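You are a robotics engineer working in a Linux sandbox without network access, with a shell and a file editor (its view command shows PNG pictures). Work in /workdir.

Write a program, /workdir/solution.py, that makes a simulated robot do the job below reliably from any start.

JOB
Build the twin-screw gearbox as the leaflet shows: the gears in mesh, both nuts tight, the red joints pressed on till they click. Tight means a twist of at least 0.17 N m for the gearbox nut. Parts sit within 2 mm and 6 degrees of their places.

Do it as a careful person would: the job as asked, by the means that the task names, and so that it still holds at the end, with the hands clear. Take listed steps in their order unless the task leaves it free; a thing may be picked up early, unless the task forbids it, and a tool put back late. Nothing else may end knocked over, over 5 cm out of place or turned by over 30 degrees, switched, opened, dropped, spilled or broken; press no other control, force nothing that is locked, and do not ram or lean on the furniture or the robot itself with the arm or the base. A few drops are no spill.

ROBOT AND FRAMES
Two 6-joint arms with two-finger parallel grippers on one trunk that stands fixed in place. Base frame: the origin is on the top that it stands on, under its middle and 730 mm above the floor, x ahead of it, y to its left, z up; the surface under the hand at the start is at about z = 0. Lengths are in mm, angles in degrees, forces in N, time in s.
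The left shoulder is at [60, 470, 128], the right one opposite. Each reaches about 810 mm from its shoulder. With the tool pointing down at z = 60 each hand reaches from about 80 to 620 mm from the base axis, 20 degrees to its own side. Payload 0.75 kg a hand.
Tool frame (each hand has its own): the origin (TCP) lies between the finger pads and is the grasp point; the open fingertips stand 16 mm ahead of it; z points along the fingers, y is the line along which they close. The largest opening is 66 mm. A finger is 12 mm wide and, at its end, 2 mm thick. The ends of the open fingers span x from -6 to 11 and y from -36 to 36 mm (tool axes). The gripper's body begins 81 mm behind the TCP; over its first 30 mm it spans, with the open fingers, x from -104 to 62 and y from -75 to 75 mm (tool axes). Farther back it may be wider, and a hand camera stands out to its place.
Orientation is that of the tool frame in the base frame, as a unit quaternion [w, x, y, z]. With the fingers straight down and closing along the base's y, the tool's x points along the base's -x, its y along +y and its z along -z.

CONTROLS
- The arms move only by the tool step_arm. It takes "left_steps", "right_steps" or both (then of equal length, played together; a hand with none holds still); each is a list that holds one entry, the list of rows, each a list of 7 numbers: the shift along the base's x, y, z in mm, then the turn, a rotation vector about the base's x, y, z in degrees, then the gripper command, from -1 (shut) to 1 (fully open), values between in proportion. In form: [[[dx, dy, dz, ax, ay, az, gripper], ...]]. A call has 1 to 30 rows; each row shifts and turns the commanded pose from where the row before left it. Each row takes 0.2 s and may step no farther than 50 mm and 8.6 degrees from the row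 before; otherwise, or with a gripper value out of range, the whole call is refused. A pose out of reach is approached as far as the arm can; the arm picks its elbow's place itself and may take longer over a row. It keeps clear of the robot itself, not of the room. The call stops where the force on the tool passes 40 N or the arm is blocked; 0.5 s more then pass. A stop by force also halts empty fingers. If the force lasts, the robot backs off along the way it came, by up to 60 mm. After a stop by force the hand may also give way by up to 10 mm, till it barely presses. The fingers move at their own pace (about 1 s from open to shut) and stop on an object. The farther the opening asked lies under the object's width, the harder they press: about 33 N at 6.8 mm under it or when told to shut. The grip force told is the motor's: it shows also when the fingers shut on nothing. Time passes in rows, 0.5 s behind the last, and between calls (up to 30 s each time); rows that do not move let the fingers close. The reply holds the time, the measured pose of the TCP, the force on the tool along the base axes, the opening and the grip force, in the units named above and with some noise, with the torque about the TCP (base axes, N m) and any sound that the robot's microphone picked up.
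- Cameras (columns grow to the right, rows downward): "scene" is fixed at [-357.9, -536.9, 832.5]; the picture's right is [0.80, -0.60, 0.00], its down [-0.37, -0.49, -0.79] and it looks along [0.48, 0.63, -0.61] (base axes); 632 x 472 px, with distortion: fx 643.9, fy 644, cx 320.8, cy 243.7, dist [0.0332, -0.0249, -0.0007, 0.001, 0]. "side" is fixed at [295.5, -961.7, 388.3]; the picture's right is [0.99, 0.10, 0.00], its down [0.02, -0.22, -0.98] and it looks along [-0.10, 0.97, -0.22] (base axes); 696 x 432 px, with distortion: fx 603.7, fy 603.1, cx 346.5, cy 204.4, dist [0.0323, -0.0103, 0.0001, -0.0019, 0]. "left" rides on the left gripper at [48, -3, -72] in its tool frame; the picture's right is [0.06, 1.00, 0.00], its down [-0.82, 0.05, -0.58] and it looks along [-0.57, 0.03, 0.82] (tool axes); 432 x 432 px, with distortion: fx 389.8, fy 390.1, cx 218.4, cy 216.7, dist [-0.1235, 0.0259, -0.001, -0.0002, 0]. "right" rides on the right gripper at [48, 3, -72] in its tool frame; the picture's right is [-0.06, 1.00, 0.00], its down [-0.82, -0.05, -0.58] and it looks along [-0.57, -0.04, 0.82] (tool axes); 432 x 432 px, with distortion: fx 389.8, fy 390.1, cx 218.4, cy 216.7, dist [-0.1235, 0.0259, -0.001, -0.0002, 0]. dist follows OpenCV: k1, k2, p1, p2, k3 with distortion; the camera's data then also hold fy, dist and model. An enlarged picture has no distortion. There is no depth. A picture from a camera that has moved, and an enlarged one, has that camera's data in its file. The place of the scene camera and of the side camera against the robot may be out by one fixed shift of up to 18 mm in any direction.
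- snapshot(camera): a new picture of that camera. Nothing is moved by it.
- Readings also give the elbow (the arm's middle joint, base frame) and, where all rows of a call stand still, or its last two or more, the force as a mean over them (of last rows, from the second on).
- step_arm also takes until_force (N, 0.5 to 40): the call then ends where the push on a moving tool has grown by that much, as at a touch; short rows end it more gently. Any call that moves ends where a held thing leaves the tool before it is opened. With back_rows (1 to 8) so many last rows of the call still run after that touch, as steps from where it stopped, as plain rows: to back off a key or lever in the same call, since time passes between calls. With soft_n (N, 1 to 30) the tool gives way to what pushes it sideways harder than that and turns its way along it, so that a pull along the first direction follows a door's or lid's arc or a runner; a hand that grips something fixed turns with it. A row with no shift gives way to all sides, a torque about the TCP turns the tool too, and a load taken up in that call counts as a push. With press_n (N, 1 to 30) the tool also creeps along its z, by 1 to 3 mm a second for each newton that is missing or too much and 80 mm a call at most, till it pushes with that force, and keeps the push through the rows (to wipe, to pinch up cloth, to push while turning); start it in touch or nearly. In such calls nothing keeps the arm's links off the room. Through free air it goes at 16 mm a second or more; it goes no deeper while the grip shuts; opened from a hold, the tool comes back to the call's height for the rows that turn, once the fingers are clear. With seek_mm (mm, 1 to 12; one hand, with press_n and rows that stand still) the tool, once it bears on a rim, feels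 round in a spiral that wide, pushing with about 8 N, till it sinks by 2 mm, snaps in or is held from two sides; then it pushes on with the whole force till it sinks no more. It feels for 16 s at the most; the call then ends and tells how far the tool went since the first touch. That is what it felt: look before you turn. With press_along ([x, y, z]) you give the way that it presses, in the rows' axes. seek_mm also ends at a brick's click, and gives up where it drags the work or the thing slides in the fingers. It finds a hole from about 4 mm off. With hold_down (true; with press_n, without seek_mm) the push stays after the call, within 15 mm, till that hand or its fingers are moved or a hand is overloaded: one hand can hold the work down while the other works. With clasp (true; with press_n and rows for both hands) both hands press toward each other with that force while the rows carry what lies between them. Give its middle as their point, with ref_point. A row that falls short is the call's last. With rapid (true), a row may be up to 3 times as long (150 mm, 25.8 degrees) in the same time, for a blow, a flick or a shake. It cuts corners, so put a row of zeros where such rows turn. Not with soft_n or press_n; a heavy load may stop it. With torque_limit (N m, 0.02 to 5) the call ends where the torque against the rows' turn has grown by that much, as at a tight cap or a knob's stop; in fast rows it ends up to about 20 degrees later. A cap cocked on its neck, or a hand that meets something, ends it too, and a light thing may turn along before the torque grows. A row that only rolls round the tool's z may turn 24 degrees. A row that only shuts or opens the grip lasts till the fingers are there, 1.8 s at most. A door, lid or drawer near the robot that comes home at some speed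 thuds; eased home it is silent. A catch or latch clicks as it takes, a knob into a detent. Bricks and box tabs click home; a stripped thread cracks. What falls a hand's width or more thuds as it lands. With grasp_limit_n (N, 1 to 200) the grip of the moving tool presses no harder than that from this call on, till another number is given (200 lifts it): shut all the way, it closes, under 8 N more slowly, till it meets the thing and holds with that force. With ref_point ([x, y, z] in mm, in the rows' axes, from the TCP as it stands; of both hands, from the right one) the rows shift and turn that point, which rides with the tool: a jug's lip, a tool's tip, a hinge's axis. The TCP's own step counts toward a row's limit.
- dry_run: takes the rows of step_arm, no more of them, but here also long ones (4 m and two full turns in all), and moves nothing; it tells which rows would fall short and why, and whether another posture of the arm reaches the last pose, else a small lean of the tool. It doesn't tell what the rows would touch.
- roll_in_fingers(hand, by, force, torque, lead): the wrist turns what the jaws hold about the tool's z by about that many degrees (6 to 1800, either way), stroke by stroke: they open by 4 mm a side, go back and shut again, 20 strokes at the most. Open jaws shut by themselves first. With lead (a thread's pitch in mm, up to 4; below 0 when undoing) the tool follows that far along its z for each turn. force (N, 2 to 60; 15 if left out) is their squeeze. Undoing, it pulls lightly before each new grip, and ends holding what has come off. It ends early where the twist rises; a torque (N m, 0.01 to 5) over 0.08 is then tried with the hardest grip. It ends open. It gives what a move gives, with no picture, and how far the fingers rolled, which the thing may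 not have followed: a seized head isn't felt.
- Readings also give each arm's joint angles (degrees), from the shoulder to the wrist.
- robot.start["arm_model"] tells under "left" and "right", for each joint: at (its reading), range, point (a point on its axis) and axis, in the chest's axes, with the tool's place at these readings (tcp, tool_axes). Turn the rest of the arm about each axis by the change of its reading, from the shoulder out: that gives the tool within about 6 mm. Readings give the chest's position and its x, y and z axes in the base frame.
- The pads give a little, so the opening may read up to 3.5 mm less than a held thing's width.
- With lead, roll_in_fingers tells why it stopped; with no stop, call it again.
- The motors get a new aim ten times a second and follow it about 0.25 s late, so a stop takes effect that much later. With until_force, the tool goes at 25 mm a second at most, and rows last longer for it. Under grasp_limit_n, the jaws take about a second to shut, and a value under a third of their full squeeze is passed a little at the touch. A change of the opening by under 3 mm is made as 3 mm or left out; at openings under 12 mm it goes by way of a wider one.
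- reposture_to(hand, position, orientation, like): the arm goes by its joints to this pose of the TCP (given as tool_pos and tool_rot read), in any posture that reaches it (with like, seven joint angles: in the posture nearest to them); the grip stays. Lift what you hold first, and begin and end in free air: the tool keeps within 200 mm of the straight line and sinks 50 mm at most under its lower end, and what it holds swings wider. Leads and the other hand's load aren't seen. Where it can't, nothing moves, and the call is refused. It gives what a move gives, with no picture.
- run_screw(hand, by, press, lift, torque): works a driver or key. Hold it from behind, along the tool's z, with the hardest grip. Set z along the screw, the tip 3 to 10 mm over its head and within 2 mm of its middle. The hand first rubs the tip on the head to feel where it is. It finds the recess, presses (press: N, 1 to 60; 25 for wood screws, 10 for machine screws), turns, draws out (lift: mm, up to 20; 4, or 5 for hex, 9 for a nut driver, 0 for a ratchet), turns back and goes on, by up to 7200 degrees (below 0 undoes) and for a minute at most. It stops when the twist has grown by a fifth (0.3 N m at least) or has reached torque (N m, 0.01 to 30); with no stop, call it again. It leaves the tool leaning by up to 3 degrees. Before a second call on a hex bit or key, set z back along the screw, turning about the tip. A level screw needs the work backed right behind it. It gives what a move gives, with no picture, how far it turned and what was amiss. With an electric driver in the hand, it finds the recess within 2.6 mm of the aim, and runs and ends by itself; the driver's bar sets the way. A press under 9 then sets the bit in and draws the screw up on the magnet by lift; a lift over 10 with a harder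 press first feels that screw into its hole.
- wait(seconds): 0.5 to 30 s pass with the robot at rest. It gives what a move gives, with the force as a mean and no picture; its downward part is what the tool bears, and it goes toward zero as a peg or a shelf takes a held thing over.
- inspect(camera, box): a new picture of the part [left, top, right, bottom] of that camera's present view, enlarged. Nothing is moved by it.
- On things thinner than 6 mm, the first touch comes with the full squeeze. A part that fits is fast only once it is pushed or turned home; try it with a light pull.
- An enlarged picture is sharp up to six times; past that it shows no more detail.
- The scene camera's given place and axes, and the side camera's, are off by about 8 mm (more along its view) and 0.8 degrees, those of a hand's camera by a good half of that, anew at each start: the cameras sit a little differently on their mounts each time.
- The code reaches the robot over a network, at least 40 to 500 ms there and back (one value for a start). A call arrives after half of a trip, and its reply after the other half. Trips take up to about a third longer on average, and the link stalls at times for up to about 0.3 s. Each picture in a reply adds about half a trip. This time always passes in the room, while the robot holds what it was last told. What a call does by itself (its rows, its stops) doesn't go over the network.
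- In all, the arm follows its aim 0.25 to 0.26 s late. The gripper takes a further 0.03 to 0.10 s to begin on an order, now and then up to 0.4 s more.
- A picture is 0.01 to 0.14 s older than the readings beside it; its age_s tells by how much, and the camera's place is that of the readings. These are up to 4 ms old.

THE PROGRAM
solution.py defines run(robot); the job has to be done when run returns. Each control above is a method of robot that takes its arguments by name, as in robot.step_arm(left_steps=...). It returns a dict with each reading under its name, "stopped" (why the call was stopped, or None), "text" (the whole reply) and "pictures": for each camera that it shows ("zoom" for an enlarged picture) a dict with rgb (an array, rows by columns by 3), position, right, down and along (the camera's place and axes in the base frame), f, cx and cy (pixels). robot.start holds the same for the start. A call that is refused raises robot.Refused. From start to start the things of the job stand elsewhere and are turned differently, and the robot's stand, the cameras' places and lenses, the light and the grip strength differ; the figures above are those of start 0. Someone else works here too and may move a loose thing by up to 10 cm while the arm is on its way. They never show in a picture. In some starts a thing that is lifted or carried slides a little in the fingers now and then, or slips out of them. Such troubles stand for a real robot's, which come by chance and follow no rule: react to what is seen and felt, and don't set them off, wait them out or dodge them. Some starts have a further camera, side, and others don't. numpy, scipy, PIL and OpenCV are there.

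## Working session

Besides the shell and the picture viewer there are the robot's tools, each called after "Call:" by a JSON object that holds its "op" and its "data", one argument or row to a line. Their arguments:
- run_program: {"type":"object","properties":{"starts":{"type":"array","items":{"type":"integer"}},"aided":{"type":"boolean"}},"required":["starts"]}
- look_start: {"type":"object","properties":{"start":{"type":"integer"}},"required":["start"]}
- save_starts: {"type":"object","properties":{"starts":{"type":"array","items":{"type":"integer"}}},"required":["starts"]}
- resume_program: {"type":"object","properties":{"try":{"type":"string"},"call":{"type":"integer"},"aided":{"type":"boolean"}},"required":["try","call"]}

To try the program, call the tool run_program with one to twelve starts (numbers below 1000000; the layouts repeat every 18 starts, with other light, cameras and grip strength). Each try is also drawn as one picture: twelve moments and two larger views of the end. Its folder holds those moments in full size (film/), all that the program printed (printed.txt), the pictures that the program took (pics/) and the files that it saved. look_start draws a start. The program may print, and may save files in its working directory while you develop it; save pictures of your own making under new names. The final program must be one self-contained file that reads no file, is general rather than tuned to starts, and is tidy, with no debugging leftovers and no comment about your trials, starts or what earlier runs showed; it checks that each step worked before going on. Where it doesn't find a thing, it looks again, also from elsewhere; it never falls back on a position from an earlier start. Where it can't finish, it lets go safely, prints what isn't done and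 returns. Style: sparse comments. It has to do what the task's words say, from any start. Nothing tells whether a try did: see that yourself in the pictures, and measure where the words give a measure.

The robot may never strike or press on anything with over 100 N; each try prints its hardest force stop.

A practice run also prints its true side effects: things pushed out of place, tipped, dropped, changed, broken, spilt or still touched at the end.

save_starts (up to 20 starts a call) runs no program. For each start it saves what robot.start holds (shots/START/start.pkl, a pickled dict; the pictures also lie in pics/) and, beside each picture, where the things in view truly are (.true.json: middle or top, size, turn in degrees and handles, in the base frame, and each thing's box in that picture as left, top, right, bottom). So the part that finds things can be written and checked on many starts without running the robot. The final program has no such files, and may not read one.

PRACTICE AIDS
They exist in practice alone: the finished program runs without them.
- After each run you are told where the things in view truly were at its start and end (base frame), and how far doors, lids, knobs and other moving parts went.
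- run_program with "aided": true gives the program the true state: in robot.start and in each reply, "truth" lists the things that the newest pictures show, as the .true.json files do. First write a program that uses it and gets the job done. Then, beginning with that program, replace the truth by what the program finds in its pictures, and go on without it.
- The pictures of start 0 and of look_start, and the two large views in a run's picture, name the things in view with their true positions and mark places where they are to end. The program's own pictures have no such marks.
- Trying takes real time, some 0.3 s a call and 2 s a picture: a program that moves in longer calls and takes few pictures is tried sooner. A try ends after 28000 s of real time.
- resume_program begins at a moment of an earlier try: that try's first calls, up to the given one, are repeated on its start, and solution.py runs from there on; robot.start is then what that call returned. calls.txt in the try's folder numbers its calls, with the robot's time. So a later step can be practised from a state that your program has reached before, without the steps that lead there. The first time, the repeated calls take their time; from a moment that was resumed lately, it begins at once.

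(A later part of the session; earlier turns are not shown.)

```bash
cd /workdir && ls && wc -l src/*.py && cat src/a_geometry.py src/b_vision.py
```

```text
basecases.pkl
dev.py
exp1.py
explib.py
fing.pkl
mont.py
old
pics
runs
shots
show_truth.py
solution.py
src
start0
t_base.py
t_cal.py
t_f0.py
t_fake.py
t_fing.py
t_play.py
t_x.py
v0.py
vs.pkl
vs2.pkl
  106 src/a_geometry.py
  239 src/b_vision.py
   36 src/c_shapes.py
  243 src/d_arm.py
   60 src/e_table.py
  122 src/f_plan.py
  806 total
"""Builds the twin-screw gearbox in the order of its leaflet.

Poses are 4 x 4 matrices; twists are [x, y, z in mm, rotation vector in degrees].
"""
import itertools
from collections import namedtuple

import cv2
import numpy as np
from scipy.spatial import ConvexHull, cKDTree
from scipy.spatial.transform import Rotation

RAD = np.pi / 180
X, Y, Z = np.eye(3)


class Failed(Exception):
    """A step did not work."""


# ---------------------------------------------------------------- geometry

def norm(v):
    return float(np.linalg.norm(v))


def unit(v):
    return np.asarray(v, float) / max(norm(v), 1e-12)


def wrap(angle, period=360):
    return (angle + period / 2) % period - period / 2


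def angle_between(a, b):
    return np.arccos(np.clip(unit(a) @ unit(b), -1, 1)) / RAD


def pose(rotation=np.eye(3), position=(0, 0, 0)):
    T = np.eye(4)
    T[:3, :3], T[:3, 3] = rotation, position
    return T


def shift(*position):
    return pose(position=np.ravel(position))


def turn(axis, angle=1.0, about=(0, 0, 0)):
    R = cv2.Rodrigues(np.asarray(axis, float) * angle * RAD)[0]
    return pose(R, about - R @ about)


def inv(T):
    return pose(T[:3, :3].T, -T[:3, :3].T @ T[:3, 3])


def apply(T, points):
    return np.asarray(points, float) @ T[:3, :3].T + T[:3, 3]


def motion(twist, about):
    return shift(twist[:3]) @ turn(twist[3:], about=about)


def moved(T, twist):
    return motion(twist, T[:3, 3]) @ T


def difference(A, B):
    """The twist that takes B to A."""
    return np.r_[A[:3, 3] - B[:3, 3], Rotation.from_matrix(A[:3, :3] @ B[:3, :3].T).as_rotvec() / RAD]


def transfer(offset):
    """Turns twists about one point into twists about a point at this offset from it."""
    M = np.eye(6)
    M[:3, 3:] = np.cross(np.eye(3), offset).T * RAD
    return M


def nearest_rotation(M):
    left, _, right = np.linalg.svd(M)
    return left @ right


def aligned(T, axis):
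    """T with its z turned the shortest way onto axis."""
    normal = np.cross(T[:3, 2], axis)
    normal = unit(normal) if norm(normal) > 1e-9 else T[:3, 0]
    return turn(normal, angle_between(T[:3, 2], axis), T[:3, 3]) @ T


def heading(v):
    return np.arctan2(v[1], v[0]) / RAD


def spread(mm, degrees, frame=np.eye(4)):
    """Standard deviations along and about the axes of a frame, as columns of twists."""
    sd = np.r_[np.broadcast_to(mm, 3), np.broadcast_to(degrees, 3)]
    return (np.kron(np.eye(2), frame[:3, :3]) * sd)[:, sd > 0]


DOWN = turn(Y, 180)


# ---------------------------------------------------------------- fitting shapes to pictures

def hull(corners):
    return np.unique(ConvexHull(corners).equations.round(6), axis=0)


def box_corners(low, high):
    return np.array(list(itertools.product(*zip(low, high))), float)


class Shape:
    """Visible edges (lines, rings, rod outlines) and the solids (rods, drums, blocks) that hide them.

    A ring is (x, y, z, radius, depth under the face); rods and drums are (x, y, z0, z1, radius).
    """

    def __init__(self, lines=(), rings=(), rods=(), drums=(), blocks=()):
        self.lines = np.array(lines, float).reshape(-1, 2, 3)
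        self.rings, self.rods = list(rings), list(rods)
        self.drums = list(rods) + list(drums)
        self.blocks = [hull(corners) for corners in blocks]

    def edges(self, eye, scale):
        """Points on the edges, their tangents and their depths under a face; scale is px per mm at 1 mm."""
        lines = list(self.lines)
        for x, y, z0, z1, r in self.rods:
            facing = np.arctan2(eye[1] - y, eye[0] - x)
            half = np.arccos(min(1, r / max(np.hypot(eye[0] - x, eye[1] - y), 1e-6)))
            for a in (facing - half, facing + half):
                lines.append(np.array([[x + r * np.cos(a), y + r * np.sin(a), z] for z in (z0, z1)]))
        a, b = np.array(lines).reshape(-1, 2, 3).transpose(1, 0, 2)
        ray = (a + b) / 2 - eye
        counts = (np.linalg.norm(np.cross(b - a, ray), axis=1) * scale / (ray * ray).sum(1)).clip(1, 250).astype(int)
        line = np.repeat(np.arange(len(a)), counts)
        share = (np.arange(len(line)) - (np.cumsum(counts) - counts)[line] + 0.5) / counts[line]
        span = (b - a)[line]
        out = [np.c_[a[line] + share[:, None] * span, span / np.linalg.norm(span, axis=1, keepdims=True), 0 * share]]
        for x, y, z, r, depth in self.rings:
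            n = int(np.clip(2 * np.pi * r * scale / norm(eye - (x, y, z)), 8, 200))
            a = np.arange(n) * 2 * np.pi / n
            out.append(np.c_[x + r * np.cos(a), y + r * np.sin(a), z + 0 * a, -np.sin(a), np.cos(a), 0 * a, depth + 0 * a])
        out = np.vstack(out)
        return out[:, :3], out[:, 3:6], out[:, 6]

    def hides(self, points, eye, margin):
        """Which points lie behind the solids, these grown by margin."""
        d = eye - points + 1e-7
        hidden = np.zeros(len(points), bool)
        for x, y, z0, z1, r in self.drums:
            p = points[:, :2] - (x, y)
            a, b = (d[:, :2] ** 2).sum(1), (p * d[:, :2]).sum(1)
            disc = b * b - a * ((p * p).sum(1) - (r + margin) ** 2)
            root = np.sqrt(np.maximum(disc, 0))
            ends = (np.array([[z0 - margin], [z1 + margin]]) - points[:, 2]) / d[:, 2]
            enter, leave = np.maximum((-b - root) / a, ends.min(0)), np.minimum((-b + root) / a, ends.max(0))
            hidden |= (enter < leave) & (leave > 0) & (enter < 1)
        for planes in self.blocks:
            rate = d @ planes[:, :3].T + 1e-12
            t = (margin - planes[:, 3] - points @ planes[:, :3].T) / rate
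            hidden |= np.where(rate < 0, t, 0).max(1).clip(0) < np.where(rate > 0, t, 1).min(1).clip(None, 1)
        return hidden

    def distance(self, points):
        """How far the points lie outside the solids."""
        out = [(points @ planes[:, :3].T + planes[:, 3]).max(1) for planes in self.blocks]
        for x, y, z0, z1, r in self.drums:
            gaps = np.c_[np.hypot(*(points[:, :2] - (x, y)).T) - r, abs(points[:, 2] - (z0 + z1) / 2) - (z1 - z0) / 2]
            out.append(np.hypot(*gaps.clip(0).T) + gaps.max(1).clip(None, 0))
        return np.min(out, 0)


Body = namedtuple('Body', 'shape pose')
Fit = namedtuple('Fit', 'motion score count information')


class View:
    """An undistorted picture with its camera's pose and its oriented edge points."""

    def __init__(self, picture, camera, fingers=()):
        self.rgb, self.camera, self.fingers = picture['rgb'], camera, list(fingers)
        self.f, self.centre = picture['f'], np.array([picture['cx'], picture['cy']])
        self.size = np.array(self.rgb.shape[1::-1])
        self.find_edges()

    def find_edges(self):
        image = cv2.GaussianBlur(self.rgb.astype(np.float32), (0, 0), 0.9)
        image += 0.6 * (cv2.GaussianBlur(image, (0, 0), 0.7) - cv2.GaussianBlur(image.mean(2), (0, 0), 0.7)[..., None])
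        gx, gy = cv2.Scharr(image, -1, 1, 0) / 32, cv2.Scharr(image, -1, 0, 1) / 32
        a, b = (gx * gx - gy * gy).sum(2), 2 * (gx * gy).sum(2)
        strength, angle = np.sqrt(np.hypot(a, b)), np.arctan2(b, a) / 2
        floor = max(1.6, 2.8 * np.percentile(strength, 35))
        grid = np.mgrid[:self.size[1], :self.size[0]][::-1].astype(np.float32)
        step = np.array([np.cos(angle), np.sin(angle)])
        before, after = (cv2.remap(strength, *(grid + s * step), cv2.INTER_LINEAR) for s in (-1, 1))
        peak = (strength > floor) & (strength >= before) & (strength > after)
        peak[:2], peak[-2:], peak[:, :2], peak[:, -2:] = False, False, False, False
        offset = 0.5 * (before - after)[peak] / (before - 2 * strength + after)[peak]
        self.points = (grid[:, peak] + offset * step[:, peak]).T
        self.normals = step[:, peak].T
        self.weights = strength[peak] ** 2 / (strength[peak] ** 2 + (1.5 * floor) ** 2)
        self.trees, self.maps = {}, {}

    def project(self, points):
        q = (points - self.camera[:3, 3]) @ self.camera[:3, :3]
        return q[..., :2] / np.maximum(q[..., 2:], 1) * self.f + self.centre

    def rays(self, pixels):
        q = (np.asarray(pixels) - self.centre) / self.f
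        return np.concatenate([q, np.ones_like(q[..., :1])], -1) @ self.camera[:3, :3].T

    def on_plane(self, pixels, height):
        d, eye = self.rays(pixels), self.camera[:3, 3]
        return eye + d * (height - eye[2]) / np.minimum(d[..., 2:], -1e-3)

    def inside(self, pixels, border=3):
        return ((pixels > border) & (pixels < self.size - 1 - border)).all(-1)

    def hidden(self, points, bodies, margin=-0.15):
        out = np.zeros(len(points), bool)
        for shape, T in bodies:
            out |= shape.hides(apply(inv(T), points), apply(inv(T), self.camera[:3, 3]), margin)
        return out

    def outline(self, bodies, others=(), border=3):
        """The bodies' edge points that this picture should show, with their tangents."""
        out = []
        for shape, T in bodies:
            points, tangents, depth = shape.edges(apply(inv(T), self.camera[:3, 3]), self.f / 4)
            out.append(np.c_[apply(T, points), tangents @ T[:3, :3].T, apply(T, points + np.outer(depth, Z))])
        out = np.vstack(out)
        out = out[self.inside(self.project(out[:, :3]), border)]
        out = out[~self.hidden(out[:, 6:], [*bodies, *others]) & ~self.hidden(out[:, :3], self.fingers, 0.4)]
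        out = out[np.linspace(0, len(out) - 1, min(len(out), 700)).astype(int)]
        return out[:, :3], out[:, 3:6]

    def linearise(self, points, tangents, about):
        """Pixels, edge normals, and the pixels' rates for a twist about a point."""
        R = self.camera[:3, :3]
        q = (points - self.camera[:3, 3]) @ R
        depth = np.maximum(q[:, 2:], 1)
        rate = (R.T[:2] - (q[:, :2] / depth)[..., None] * R[:, 2]) * (self.f / depth)[..., None]
        along = np.einsum('nij,nj->ni', rate, tangents)
        normals = along[:, ::-1] * (-1, 1) / (np.linalg.norm(along, axis=1, keepdims=True) + 1e-9)
        rate = np.concatenate([rate, np.cross((points - about)[:, None], rate) * RAD], 2)
        return q[:, :2] / depth * self.f + self.centre, normals, rate

    def match(self, pixels, normals, sigma):
        """For each model point: how far off the like-turned edges near it lie, and how well they support it."""
        def key(p, n):
            return np.c_[p, (2 + 2 * sigma) * np.c_[n[:, 0] ** 2 - n[:, 1] ** 2, 2 * n[:, 0] * n[:, 1]]]
        if len(self.points) < 10:
            return np.zeros(len(pixels)), np.zeros(len(pixels))
        if sigma not in self.trees:
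            self.trees[sigma] = cKDTree(key(self.points, self.normals))
        distance, near = self.trees[sigma].query(key(pixels, normals), 4, distance_upper_bound=3 * sigma + 2)
        near = near % len(self.points)
        offset = ((self.points[near] - pixels[:, None]) * normals[:, None]).sum(2)
        weight = self.weights[near] * np.exp(-0.5 * ((offset / sigma) ** 2 + (distance / (1.5 * sigma + 1.5)) ** 2))
        return (weight * offset).sum(1) / (weight.sum(1) + 1e-9), weight.max(1)

    def edge_maps(self, cell):
        """One blurred map of the edges for each of eight directions."""
        if cell not in self.maps:
            maps = np.zeros((8, *(self.size[::-1] / cell + 2).astype(int)), np.float32)
            u, v = np.rint(self.points / cell).astype(int).T
            turned = np.floor(np.arctan2(self.normals[:, 1], self.normals[:, 0]) / np.pi * 8).astype(int)
            for side in (0, 1):
                np.maximum.at(maps, ((turned + side) % 8, v, u), self.weights)
            maps = np.array([cv2.GaussianBlur(cv2.dilate(m, np.ones((2, 2))), (0, 0), 1.2) for m in maps])
            self.maps[cell] = maps - maps.mean(0)
        return self.maps[cell]

    def best_shifts(self, pixels, normals, covariance, blur, count):
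        """The shifts in the picture at which most model points come to lie on like-turned edges."""
        cell = blur / 1.5
        reach = np.minimum(3.2 * np.sqrt(np.diag(covariance)) / cell + 1, 90).astype(int)
        maps = np.pad(self.edge_maps(cell), ((0, 0), (2 * reach[1],) * 2, (2 * reach[0],) * 2))
        score = np.zeros(2 * reach[::-1] + 1, np.float32)
        turned = np.rint(np.arctan2(normals[:, 1], normals[:, 0]) / np.pi * 8).astype(int) % 8
        for (u, v), k in zip(np.rint(pixels / cell + 0.5).astype(int) + reach, turned):
            patch = maps[k, max(v, 0):v + score.shape[0], max(u, 0):u + score.shape[1]]
            if patch.shape == score.shape:
                score += patch
        shifts = (np.mgrid[:score.shape[0], :score.shape[1]][::-1].transpose(1, 2, 0) - reach) * cell
        score *= np.exp(-0.02 * (shifts @ np.linalg.inv(covariance) * shifts).sum(2))
        peaks = score >= cv2.dilate(score, np.ones((5, 5)))
        return shifts[peaks][np.argsort(-score[peaks])[:count]]


def fit(views, bodies, modes, others=(), about=None, tries=8):
    """The rigid motion, within the spread `modes`, that lays the bodies' edges on those in the pictures."""
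    about = bodies[0].pose[:3, 3] if about is None else about
    random, k = np.random.default_rng(0), modes.shape[1]

    def carry(M, points, tangents):
        return apply(M, points), tangents @ M[:3, :3].T

    def outlines(a, border=3):
        M = motion(modes @ a, about)
        return [carry(inv(M), *v.outline([Body(s, M @ T) for s, T in bodies], others, border)) for v in views]

    def descend(a, samples, sigmas):
        for sigma in sigmas:
            M, centre = motion(modes @ a, about), about + (modes @ a)[:3]
            H, g, support = np.zeros((6, 6)), np.zeros(6), []
            for view, sample in zip(views, samples):
                pixels, normals, rate = view.linearise(*carry(M, *sample), centre)
                offset, weight = view.match(pixels, normals, sigma)
                J = np.einsum('ni,nij->nj', normals, rate)
                H += (J.T * weight) @ J / (4 * sigma ** 2)
                g += (J.T * weight) @ offset / (4 * sigma ** 2)
                support.append(weight)
            step = np.linalg.solve(modes.T @ H @ modes + np.eye(k), modes.T @ g - a)
            a = a + step * (1.4 if sigma > 1 else 1)
        return a, np.concatenate(support), H

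    samples = outlines(np.zeros(k), -60)
    lead, sample = max(zip(views, samples), key=lambda pair: len(pair[1][0]))
    if len(sample[0]) < 8:
        return Fit(np.eye(4), 0.0, 0, np.zeros((6, 6)))
    rate = lead.linearise(*sample, about)[2]
    mean = rate.mean(0) @ modes
    covariance = mean @ mean.T + np.eye(2)
    gain = mean.T @ np.linalg.inv(covariance)
    free = np.eye(k) - gain @ mean
    _, warps, ways = np.linalg.svd(((rate @ modes - mean) @ free).reshape(-1, k) / np.sqrt(len(rate)), full_matrices=False)
    blur = float(np.clip(np.round(norm(warps) * 0.4), 2, 5))
    starts = [np.zeros(k)]
    for n, share in enumerate([0, *np.linspace(-2.8, 2.8, tries if warps[0] > 1 else 0)]):
        a = free @ ways.T @ np.r_[share, random.normal(size=k - 1) * 0.7 * (n > 0)]
        shifted, normals, _ = lead.linearise(*carry(motion(modes @ a, about), *sample), about)
        starts += [a + gain @ offset for offset in lead.best_shifts(shifted, normals, covariance, blur, 1 if n else 3)]
    schedule = [blur] * 3 + [s for s in (4.0, 3.0, 3.0, 2.0, 2.0) if s < blur] + [1.4, 1.4, 1.0, 1.0]
    a = max((descend(a, samples, schedule) for a in starts), key=lambda f: f[1].sum() - f[0] @ f[0])[0]
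    for sigmas in ([1.4, 1.0, 1.0], [0.7] * 3):
        a, support, H = descend(a, outlines(a), sigmas)
    return Fit(motion(modes @ a, about), float(support.mean()) if len(support) else 0.0, len(support), H)
```

```bash
cd /workdir && cat src/c_shapes.py src/d_arm.py
```

```text
# ---------------------------------------------------------------- the shapes of things

TIP, PAD = 16.0, 4.0    # the fingertips' z and their middle's x in the tool frame
PLATE, HOLES, PINS, STUDS = 74.0, 42.0, 10.5, 84.0


def finger_section(side, back):
    return [(x, side * y, TIP - back) for x in (PAD + 5.05 + 0.204 * back, PAD - 5.05 - 0.32 * back)
            for y in (0.078 * back, 1.5 + 0.42 * back)]


def finger_shape(side):
    tip, root = finger_section(side, 0), finger_section(side, 70)
    return Shape(lines=[(tip[0], tip[2]), (tip[0], tip[1]), *zip(tip[:3], root)], blocks=[tip + root])


def rectangle(x, y, z, corner):
    return [((s * x, corner - y, z), (s * x, y - corner, z)) for s in (-1, 1)] + \
           [((corner - x, s * y, z), (x - corner, s * y, z)) for s in (-1, 1)]


def base_shape():
    rings, rods = [], []
    blocks = [box_corners((-26, -98, PLATE - 6), (26, 98, PLATE)), box_corners((-40, -108, 0), (40, 108, 8))]
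    for s in (-1, 1):
        rings += [(0, s * HOLES, PLATE, 6.5, 0), (0, s * PINS, 81.4, 5.5, 0), (0, s * PINS, 99, 2.2, 0),
                  (0, s * STUDS, 122.2, 1.9, 0), (0, s * STUDS, PLATE, 2.8, 0)]
        rods += [(0, s * PINS, PLATE, 81.4, 5.5), (0, s * PINS, 81.4, 98.3, 2.85), (0, s * STUDS, PLATE, 121.4, 2.8)]
        blocks.append(box_corners((-22, s * 78, 8), (22, s * 95, PLATE - 6)))
    return Shape(rectangle(26, 98, PLATE, 4) + rectangle(40, 108, 8, 4), rings, rods, [(0, 0, 20, PLATE - 6, 16)], blocks)


FINGERS = {side: finger_shape(side) for side in (-1, 1)}
BASE = base_shape()


# ---------------------------------------------------------------- arms

JOINTS = [0, 1, 3, 4, 5, 6]
POSTURES = np.array([[-170, 170], [-60, 66], [14, 160], [-100, 100], [12, 121], [-168, 168]])
ERROR_SPREAD = np.array([30, 30, 12, .3, .3, 2] + [1, 1, 1.5, 3, 3, 3] + [.01, .7, .7, 1.5, 1.5, .01] + [1, 1, 1.5, .4, .4, .4])
SLACK = np.diag([.5, .5, .5, .15, .15, .15]) ** 2


class Linkage:
    """An arm's kinematics as its motors read them."""

    def __init__(self, model, chest):
        self.rest = np.array(model['at'])[JOINTS]
        self.axes = np.array([unit(model['axis'][j]) for j in JOINTS])
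        self.points = np.array(model['point'])[JOINTS] + chest
        self.tool = pose(nearest_rotation(np.array(model['tool_axes']).T), np.array(model['tcp']) + chest)

    def chain(self, q):
        """The tool's pose, and each joint's axis and a point on it."""
        T, axes, points = np.eye(4), np.empty((6, 3)), np.empty((6, 3))
        for j in range(6):
            axes[j], points[j] = T[:3, :3] @ self.axes[j], T[:3, :3] @ self.points[j] + T[:3, 3]
            T = T @ turn(self.axes[j], q[j] - self.rest[j], self.points[j])
        return T @ self.tool, axes, points


def joint_twists(T, axes, points):
    return np.c_[np.cross(axes, T[:3, 3] - points) * RAD, axes].T


def solve_joints(chain, target, q):
    """Joint angles near q that give the target pose, or None."""
    scale = np.r_[1, 1, 1, 3, 3, 3]
    for _ in range(20):
        T, axes, points = chain(q)
        error = difference(target, T) * scale
        if norm(error) < 0.02:
            return q
        J = joint_twists(T, axes, points) * scale[:, None]
        step = np.linalg.solve(J.T @ J + 0.003 * np.eye(6), J.T @ error)
        q = q + step / max(1, abs(step).max() / 25)
    return None


def camera_pose(picture):
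    return pose(nearest_rotation(np.c_[picture['right'], picture['down'], picture['along']]), picture['position'])


class Arm:
    """One arm: where it truly is, and how to move it in spite of its joints' friction."""

    def __init__(self, robot, name):
        self.robot, self.name = robot, name
        self.linkage = Linkage(robot.start['arm_model'][name], np.array(robot.start['chest position']))
        self.errors, self.covariance, self.sightings = np.zeros(24), np.diag(ERROR_SPREAD ** 2), []
        self.read(robot.start)
        self.given_mount = inv(self.linkage.chain(self.q)[0]) @ camera_pose(robot.start['pictures'][name])
        self.mount = self.given_mount
        self.lens = robot.start['pictures'][name]
        self.command, self.grip, self.load = self.q, 1.0, None
        # in free air command = q + play, and the play lies within the friction's dead band
        self.play, self.band = np.zeros(6), np.array([.18, .55, .3, .12, .2, .1])

    def read(self, reply):
        w, x, y, z = reply[self.name + '_tool_rot']
        told = pose(Rotation.from_quat([x, y, z, w]).as_matrix(), reply[self.name + '_tool_pos'])
        self.update_joints(told, np.array(reply[self.name + '_joint angles'])[JOINTS])
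        self.width, self.force = reply[self.name + '_gripper_width'], np.array(reply[self.name + '_contact_force'])
        self.reply = reply

    def update_joints(self, told, near):
        q = solve_joints(self.linkage.chain, told, near)
        self.q = near if q is None else q

    # ---- calibration

    def levers(self, q):
        T, axes, points = self.linkage.chain(q)
        return np.cross(axes, apply(T, (0, 0, -100)) - points)[:, 2] / 300

    def chain(self, q):
        """Like Linkage.chain, with the errors of the stand, the joints' zeros, their sag and the flange."""
        stand, zeros, sag, flange = self.errors.reshape(4, 6)
        T, axes, points = self.linkage.chain(q + zeros + sag * self.levers(q))
        S = motion(stand, self.linkage.points[0])
        return S @ T @ motion(flange, np.zeros(3)), axes @ S[:3, :3].T, apply(S, points)

    def sensitivity(self, q):
        T, axes, points = self.chain(q)
        J = joint_twists(T, axes, points)
        return T, np.hstack([transfer(T[:3, 3] - points[0]), J, J * self.levers(q), np.kron(np.eye(2), T[:3, :3])])

    def doubt(self, about):
        """The spread of the hand's true pose, as twists about a point."""
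        T, J = self.sensitivity(self.q)
        return transfer(about - T[:3, 3]) @ np.linalg.cholesky(J @ self.covariance @ J.T + 2 * SLACK)

    def learn(self, seen, about):
        """Takes in a fit of something fixed, which shows where the hand truly is."""
        tool = inv(seen.motion) @ self.tool
        away = transfer(tool[:3, 3] - about)
        noise = away @ np.linalg.inv(seen.information + 1e-4 * np.eye(6)) @ away.T
        self.sightings.append((self.q, tool, np.linalg.inv(4 * noise + SLACK)))
        for rounds in range(4):
            H, g = np.diag(ERROR_SPREAD ** -2), -self.errors * ERROR_SPREAD ** -2
            for q, tool, W in self.sightings:
                T, J = self.sensitivity(q)
                miss = difference(tool, T)
                W = W / (1 + (rounds > 1) * (miss @ W @ miss) / 25)
                H, g = H + J.T @ W @ J, g + J.T @ W @ miss
            self.covariance = np.linalg.inv(H)
            self.errors = self.errors + self.covariance @ g

    @property
    def tool(self):
        return self.chain(self.q)[0]

    @property
    def shoulder(self):
        return self.chain(self.q)[2][1]

    # ---- looking

    def fingers(self, tool, width):
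        return [Body(shape, tool @ shift(0, side * width / 2, 0)) for side, shape in FINGERS.items()]

    def view(self, picture, q, width):
        tool = self.chain(q)[0]
        return View(picture, tool @ self.mount, self.fingers(tool, width))

    def picture(self, points=None, least=72):
        """A new picture of the hand's camera, enlarged on the points if there are any."""
        size = np.array(self.lens['rgb'].shape[1::-1])
        low, side = np.zeros(2), size.min()
        if points is not None:
            ahead = apply(inv(self.tool @ self.mount), points)
            pixels = ahead[:, :2] / np.maximum(ahead[:, 2:], 1) * self.lens['f'] + (self.lens['cx'], self.lens['cy'])
            pixels = pixels.clip(0, size)
            side = np.clip(np.ptp(pixels, axis=0).max(), least, side)
            low = ((pixels.min(0) + pixels.max(0) - side) / 2).clip(0, size - side)
        box = [int(v) for v in (*low, *(low + side))]
        picture = self.robot.inspect(camera=self.name, box=box)['pictures']['zoom']
        self.update_joints(camera_pose(picture) @ inv(self.given_mount), self.q)
        return picture

    def look(self, points=None, least=72):
        picture = self.picture(points, least)
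        return self.view(picture, self.q, self.width)

    def find_mount(self):
        """Finds from the open fingers in its picture how the camera sits on the hand."""
        view = View(self.picture(), self.given_mount)
        seen = fit([view], self.fingers(np.eye(4), self.width), spread(5, 0.4), about=np.zeros(3), tries=30)
        if seen.score > 0.65:
            self.mount = inv(seen.motion) @ self.given_mount
        return seen.score > 0.65

    # ---- moving

    def joints_for(self, T, near=None):
        """The joint angles for a true tool pose, or None where it is out of reach."""
        if near is None:
            wrist = apply(T, (0, 0, -200)) - self.shoulder
            if not 150 < norm(wrist) < 602:
                return None
            near = np.array([0.0, 15, 80, 0, 85, 0])
            start, axes, points = self.chain(near)
            swing = wrap(heading(wrist) - heading(start[:3, 3] - points[0]))
            near[0] = swing * np.sign(axes[0, 2])
            near[5] = wrap(heading(aligned(T, -Z)[:3, 0]) - heading(start[:3, 0]) - swing) * np.sign(axes[5, 2])
        q = solve_joints(self.chain, T, near)
        if q is None:
            return None
        q = wrap(q)
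        return q if ((q > POSTURES[:, 0]) & (q < POSTURES[:, 1])).all() else None

    def send(self, commands, stride=36, **options):
        """Runs the commanded pose through a list of joint angles; returns why it stopped, if it did."""
        rows = []
        for a, b in zip([self.command, *commands], commands):
            for count in itertools.count(int(abs(b - a).max() / 7) + 1):
                poses = [self.linkage.chain(q)[0] for q in np.linspace(a, b, count + 1)]
                steps = [difference(B, A) for A, B in zip(poses, poses[1:])]
                if all(norm(step[:3]) < stride and norm(step[3:]) < 8 for step in steps):
                    break
            rows += [[*step.tolist(), self.grip] for step in steps]
        for first in range(0, len(rows), 30):
            self.read(self.robot.step_arm(**{self.name + '_steps': [rows[first:first + 30]]}, **options))
            if self.reply['stopped']:
                self.command = self.q
                return self.reply['stopped']
        self.command = commands[-1]
        return None

    def commands_for(self, waypoints):
        """Commands that lead the joints through the waypoints, taking up the play at each reversal."""
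        commands, play, at = [], self.play, self.q
        for q in waypoints:
            taken_up = np.where(abs(q - at) > 0.06, np.sign(q - at) * self.band, play)
            if abs(taken_up - play).max() > 0.3 and abs(q - at).max() > 0.8:
                commands.append(at + taken_up)
            commands.append(q + taken_up)
            play, at = taken_up, q
        return commands, play

    def follow(self, waypoints, **options):
        """Moves through free air, and learns from where the joints come to rest."""
        before, (commands, play) = self.q, self.commands_for(waypoints)
        stopped = self.send(commands, **options)
        if stopped:
            self.play = np.zeros(6)
            raise Failed(f'the {self.name} arm was stopped: {stopped}')
        short = (waypoints[-1] - self.q) * np.sign(play)
        if abs(waypoints[-1] - before).max() < 4 and len(waypoints) == 1:
            reversed_ = (play * self.play < 0) & (abs(self.q - before) > 0.1)
            self.band = (self.band + 0.15 * reversed_ * short.clip(-.6, .6)).clip(0.03, 1.5)
        stuck = abs(self.q - before) < 0.1
        self.play = np.where(stuck & (short > 0), play * 0.9, play)
        self.command = self.q + self.play

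    def line_to(self, T, spacing=20):
        """Waypoints on the straight line to T."""
        start, waypoints = self.tool, [self.q]
        way = difference(T, start)
        count = int(max(norm(way[:3]) / spacing, norm(way[3:]) / 10)) + 1
        for share in np.arange(1, count + 1) / count:
            waypoints.append(solve_joints(self.chain, moved(start, way * share), waypoints[-1]))
            if waypoints[-1] is None:
                raise Failed(f'the {self.name} arm does not reach')
        return waypoints[1:]

    def move_to(self, T, within=None, **options):
        self.follow(self.line_to(T), **options)
        for _ in range(5):
            if within is None or norm(difference(T, self.tool)[:3]) < within:
                break
            self.follow(self.line_to(T))

    def set_opening(self, width, **options):
        self.grip = float(np.clip(width / 33 - 1, -1, 1))
        self.read(self.robot.step_arm(**{self.name + '_steps': [[[0, 0, 0, 0, 0, 0, self.grip]]]}, **options))
```

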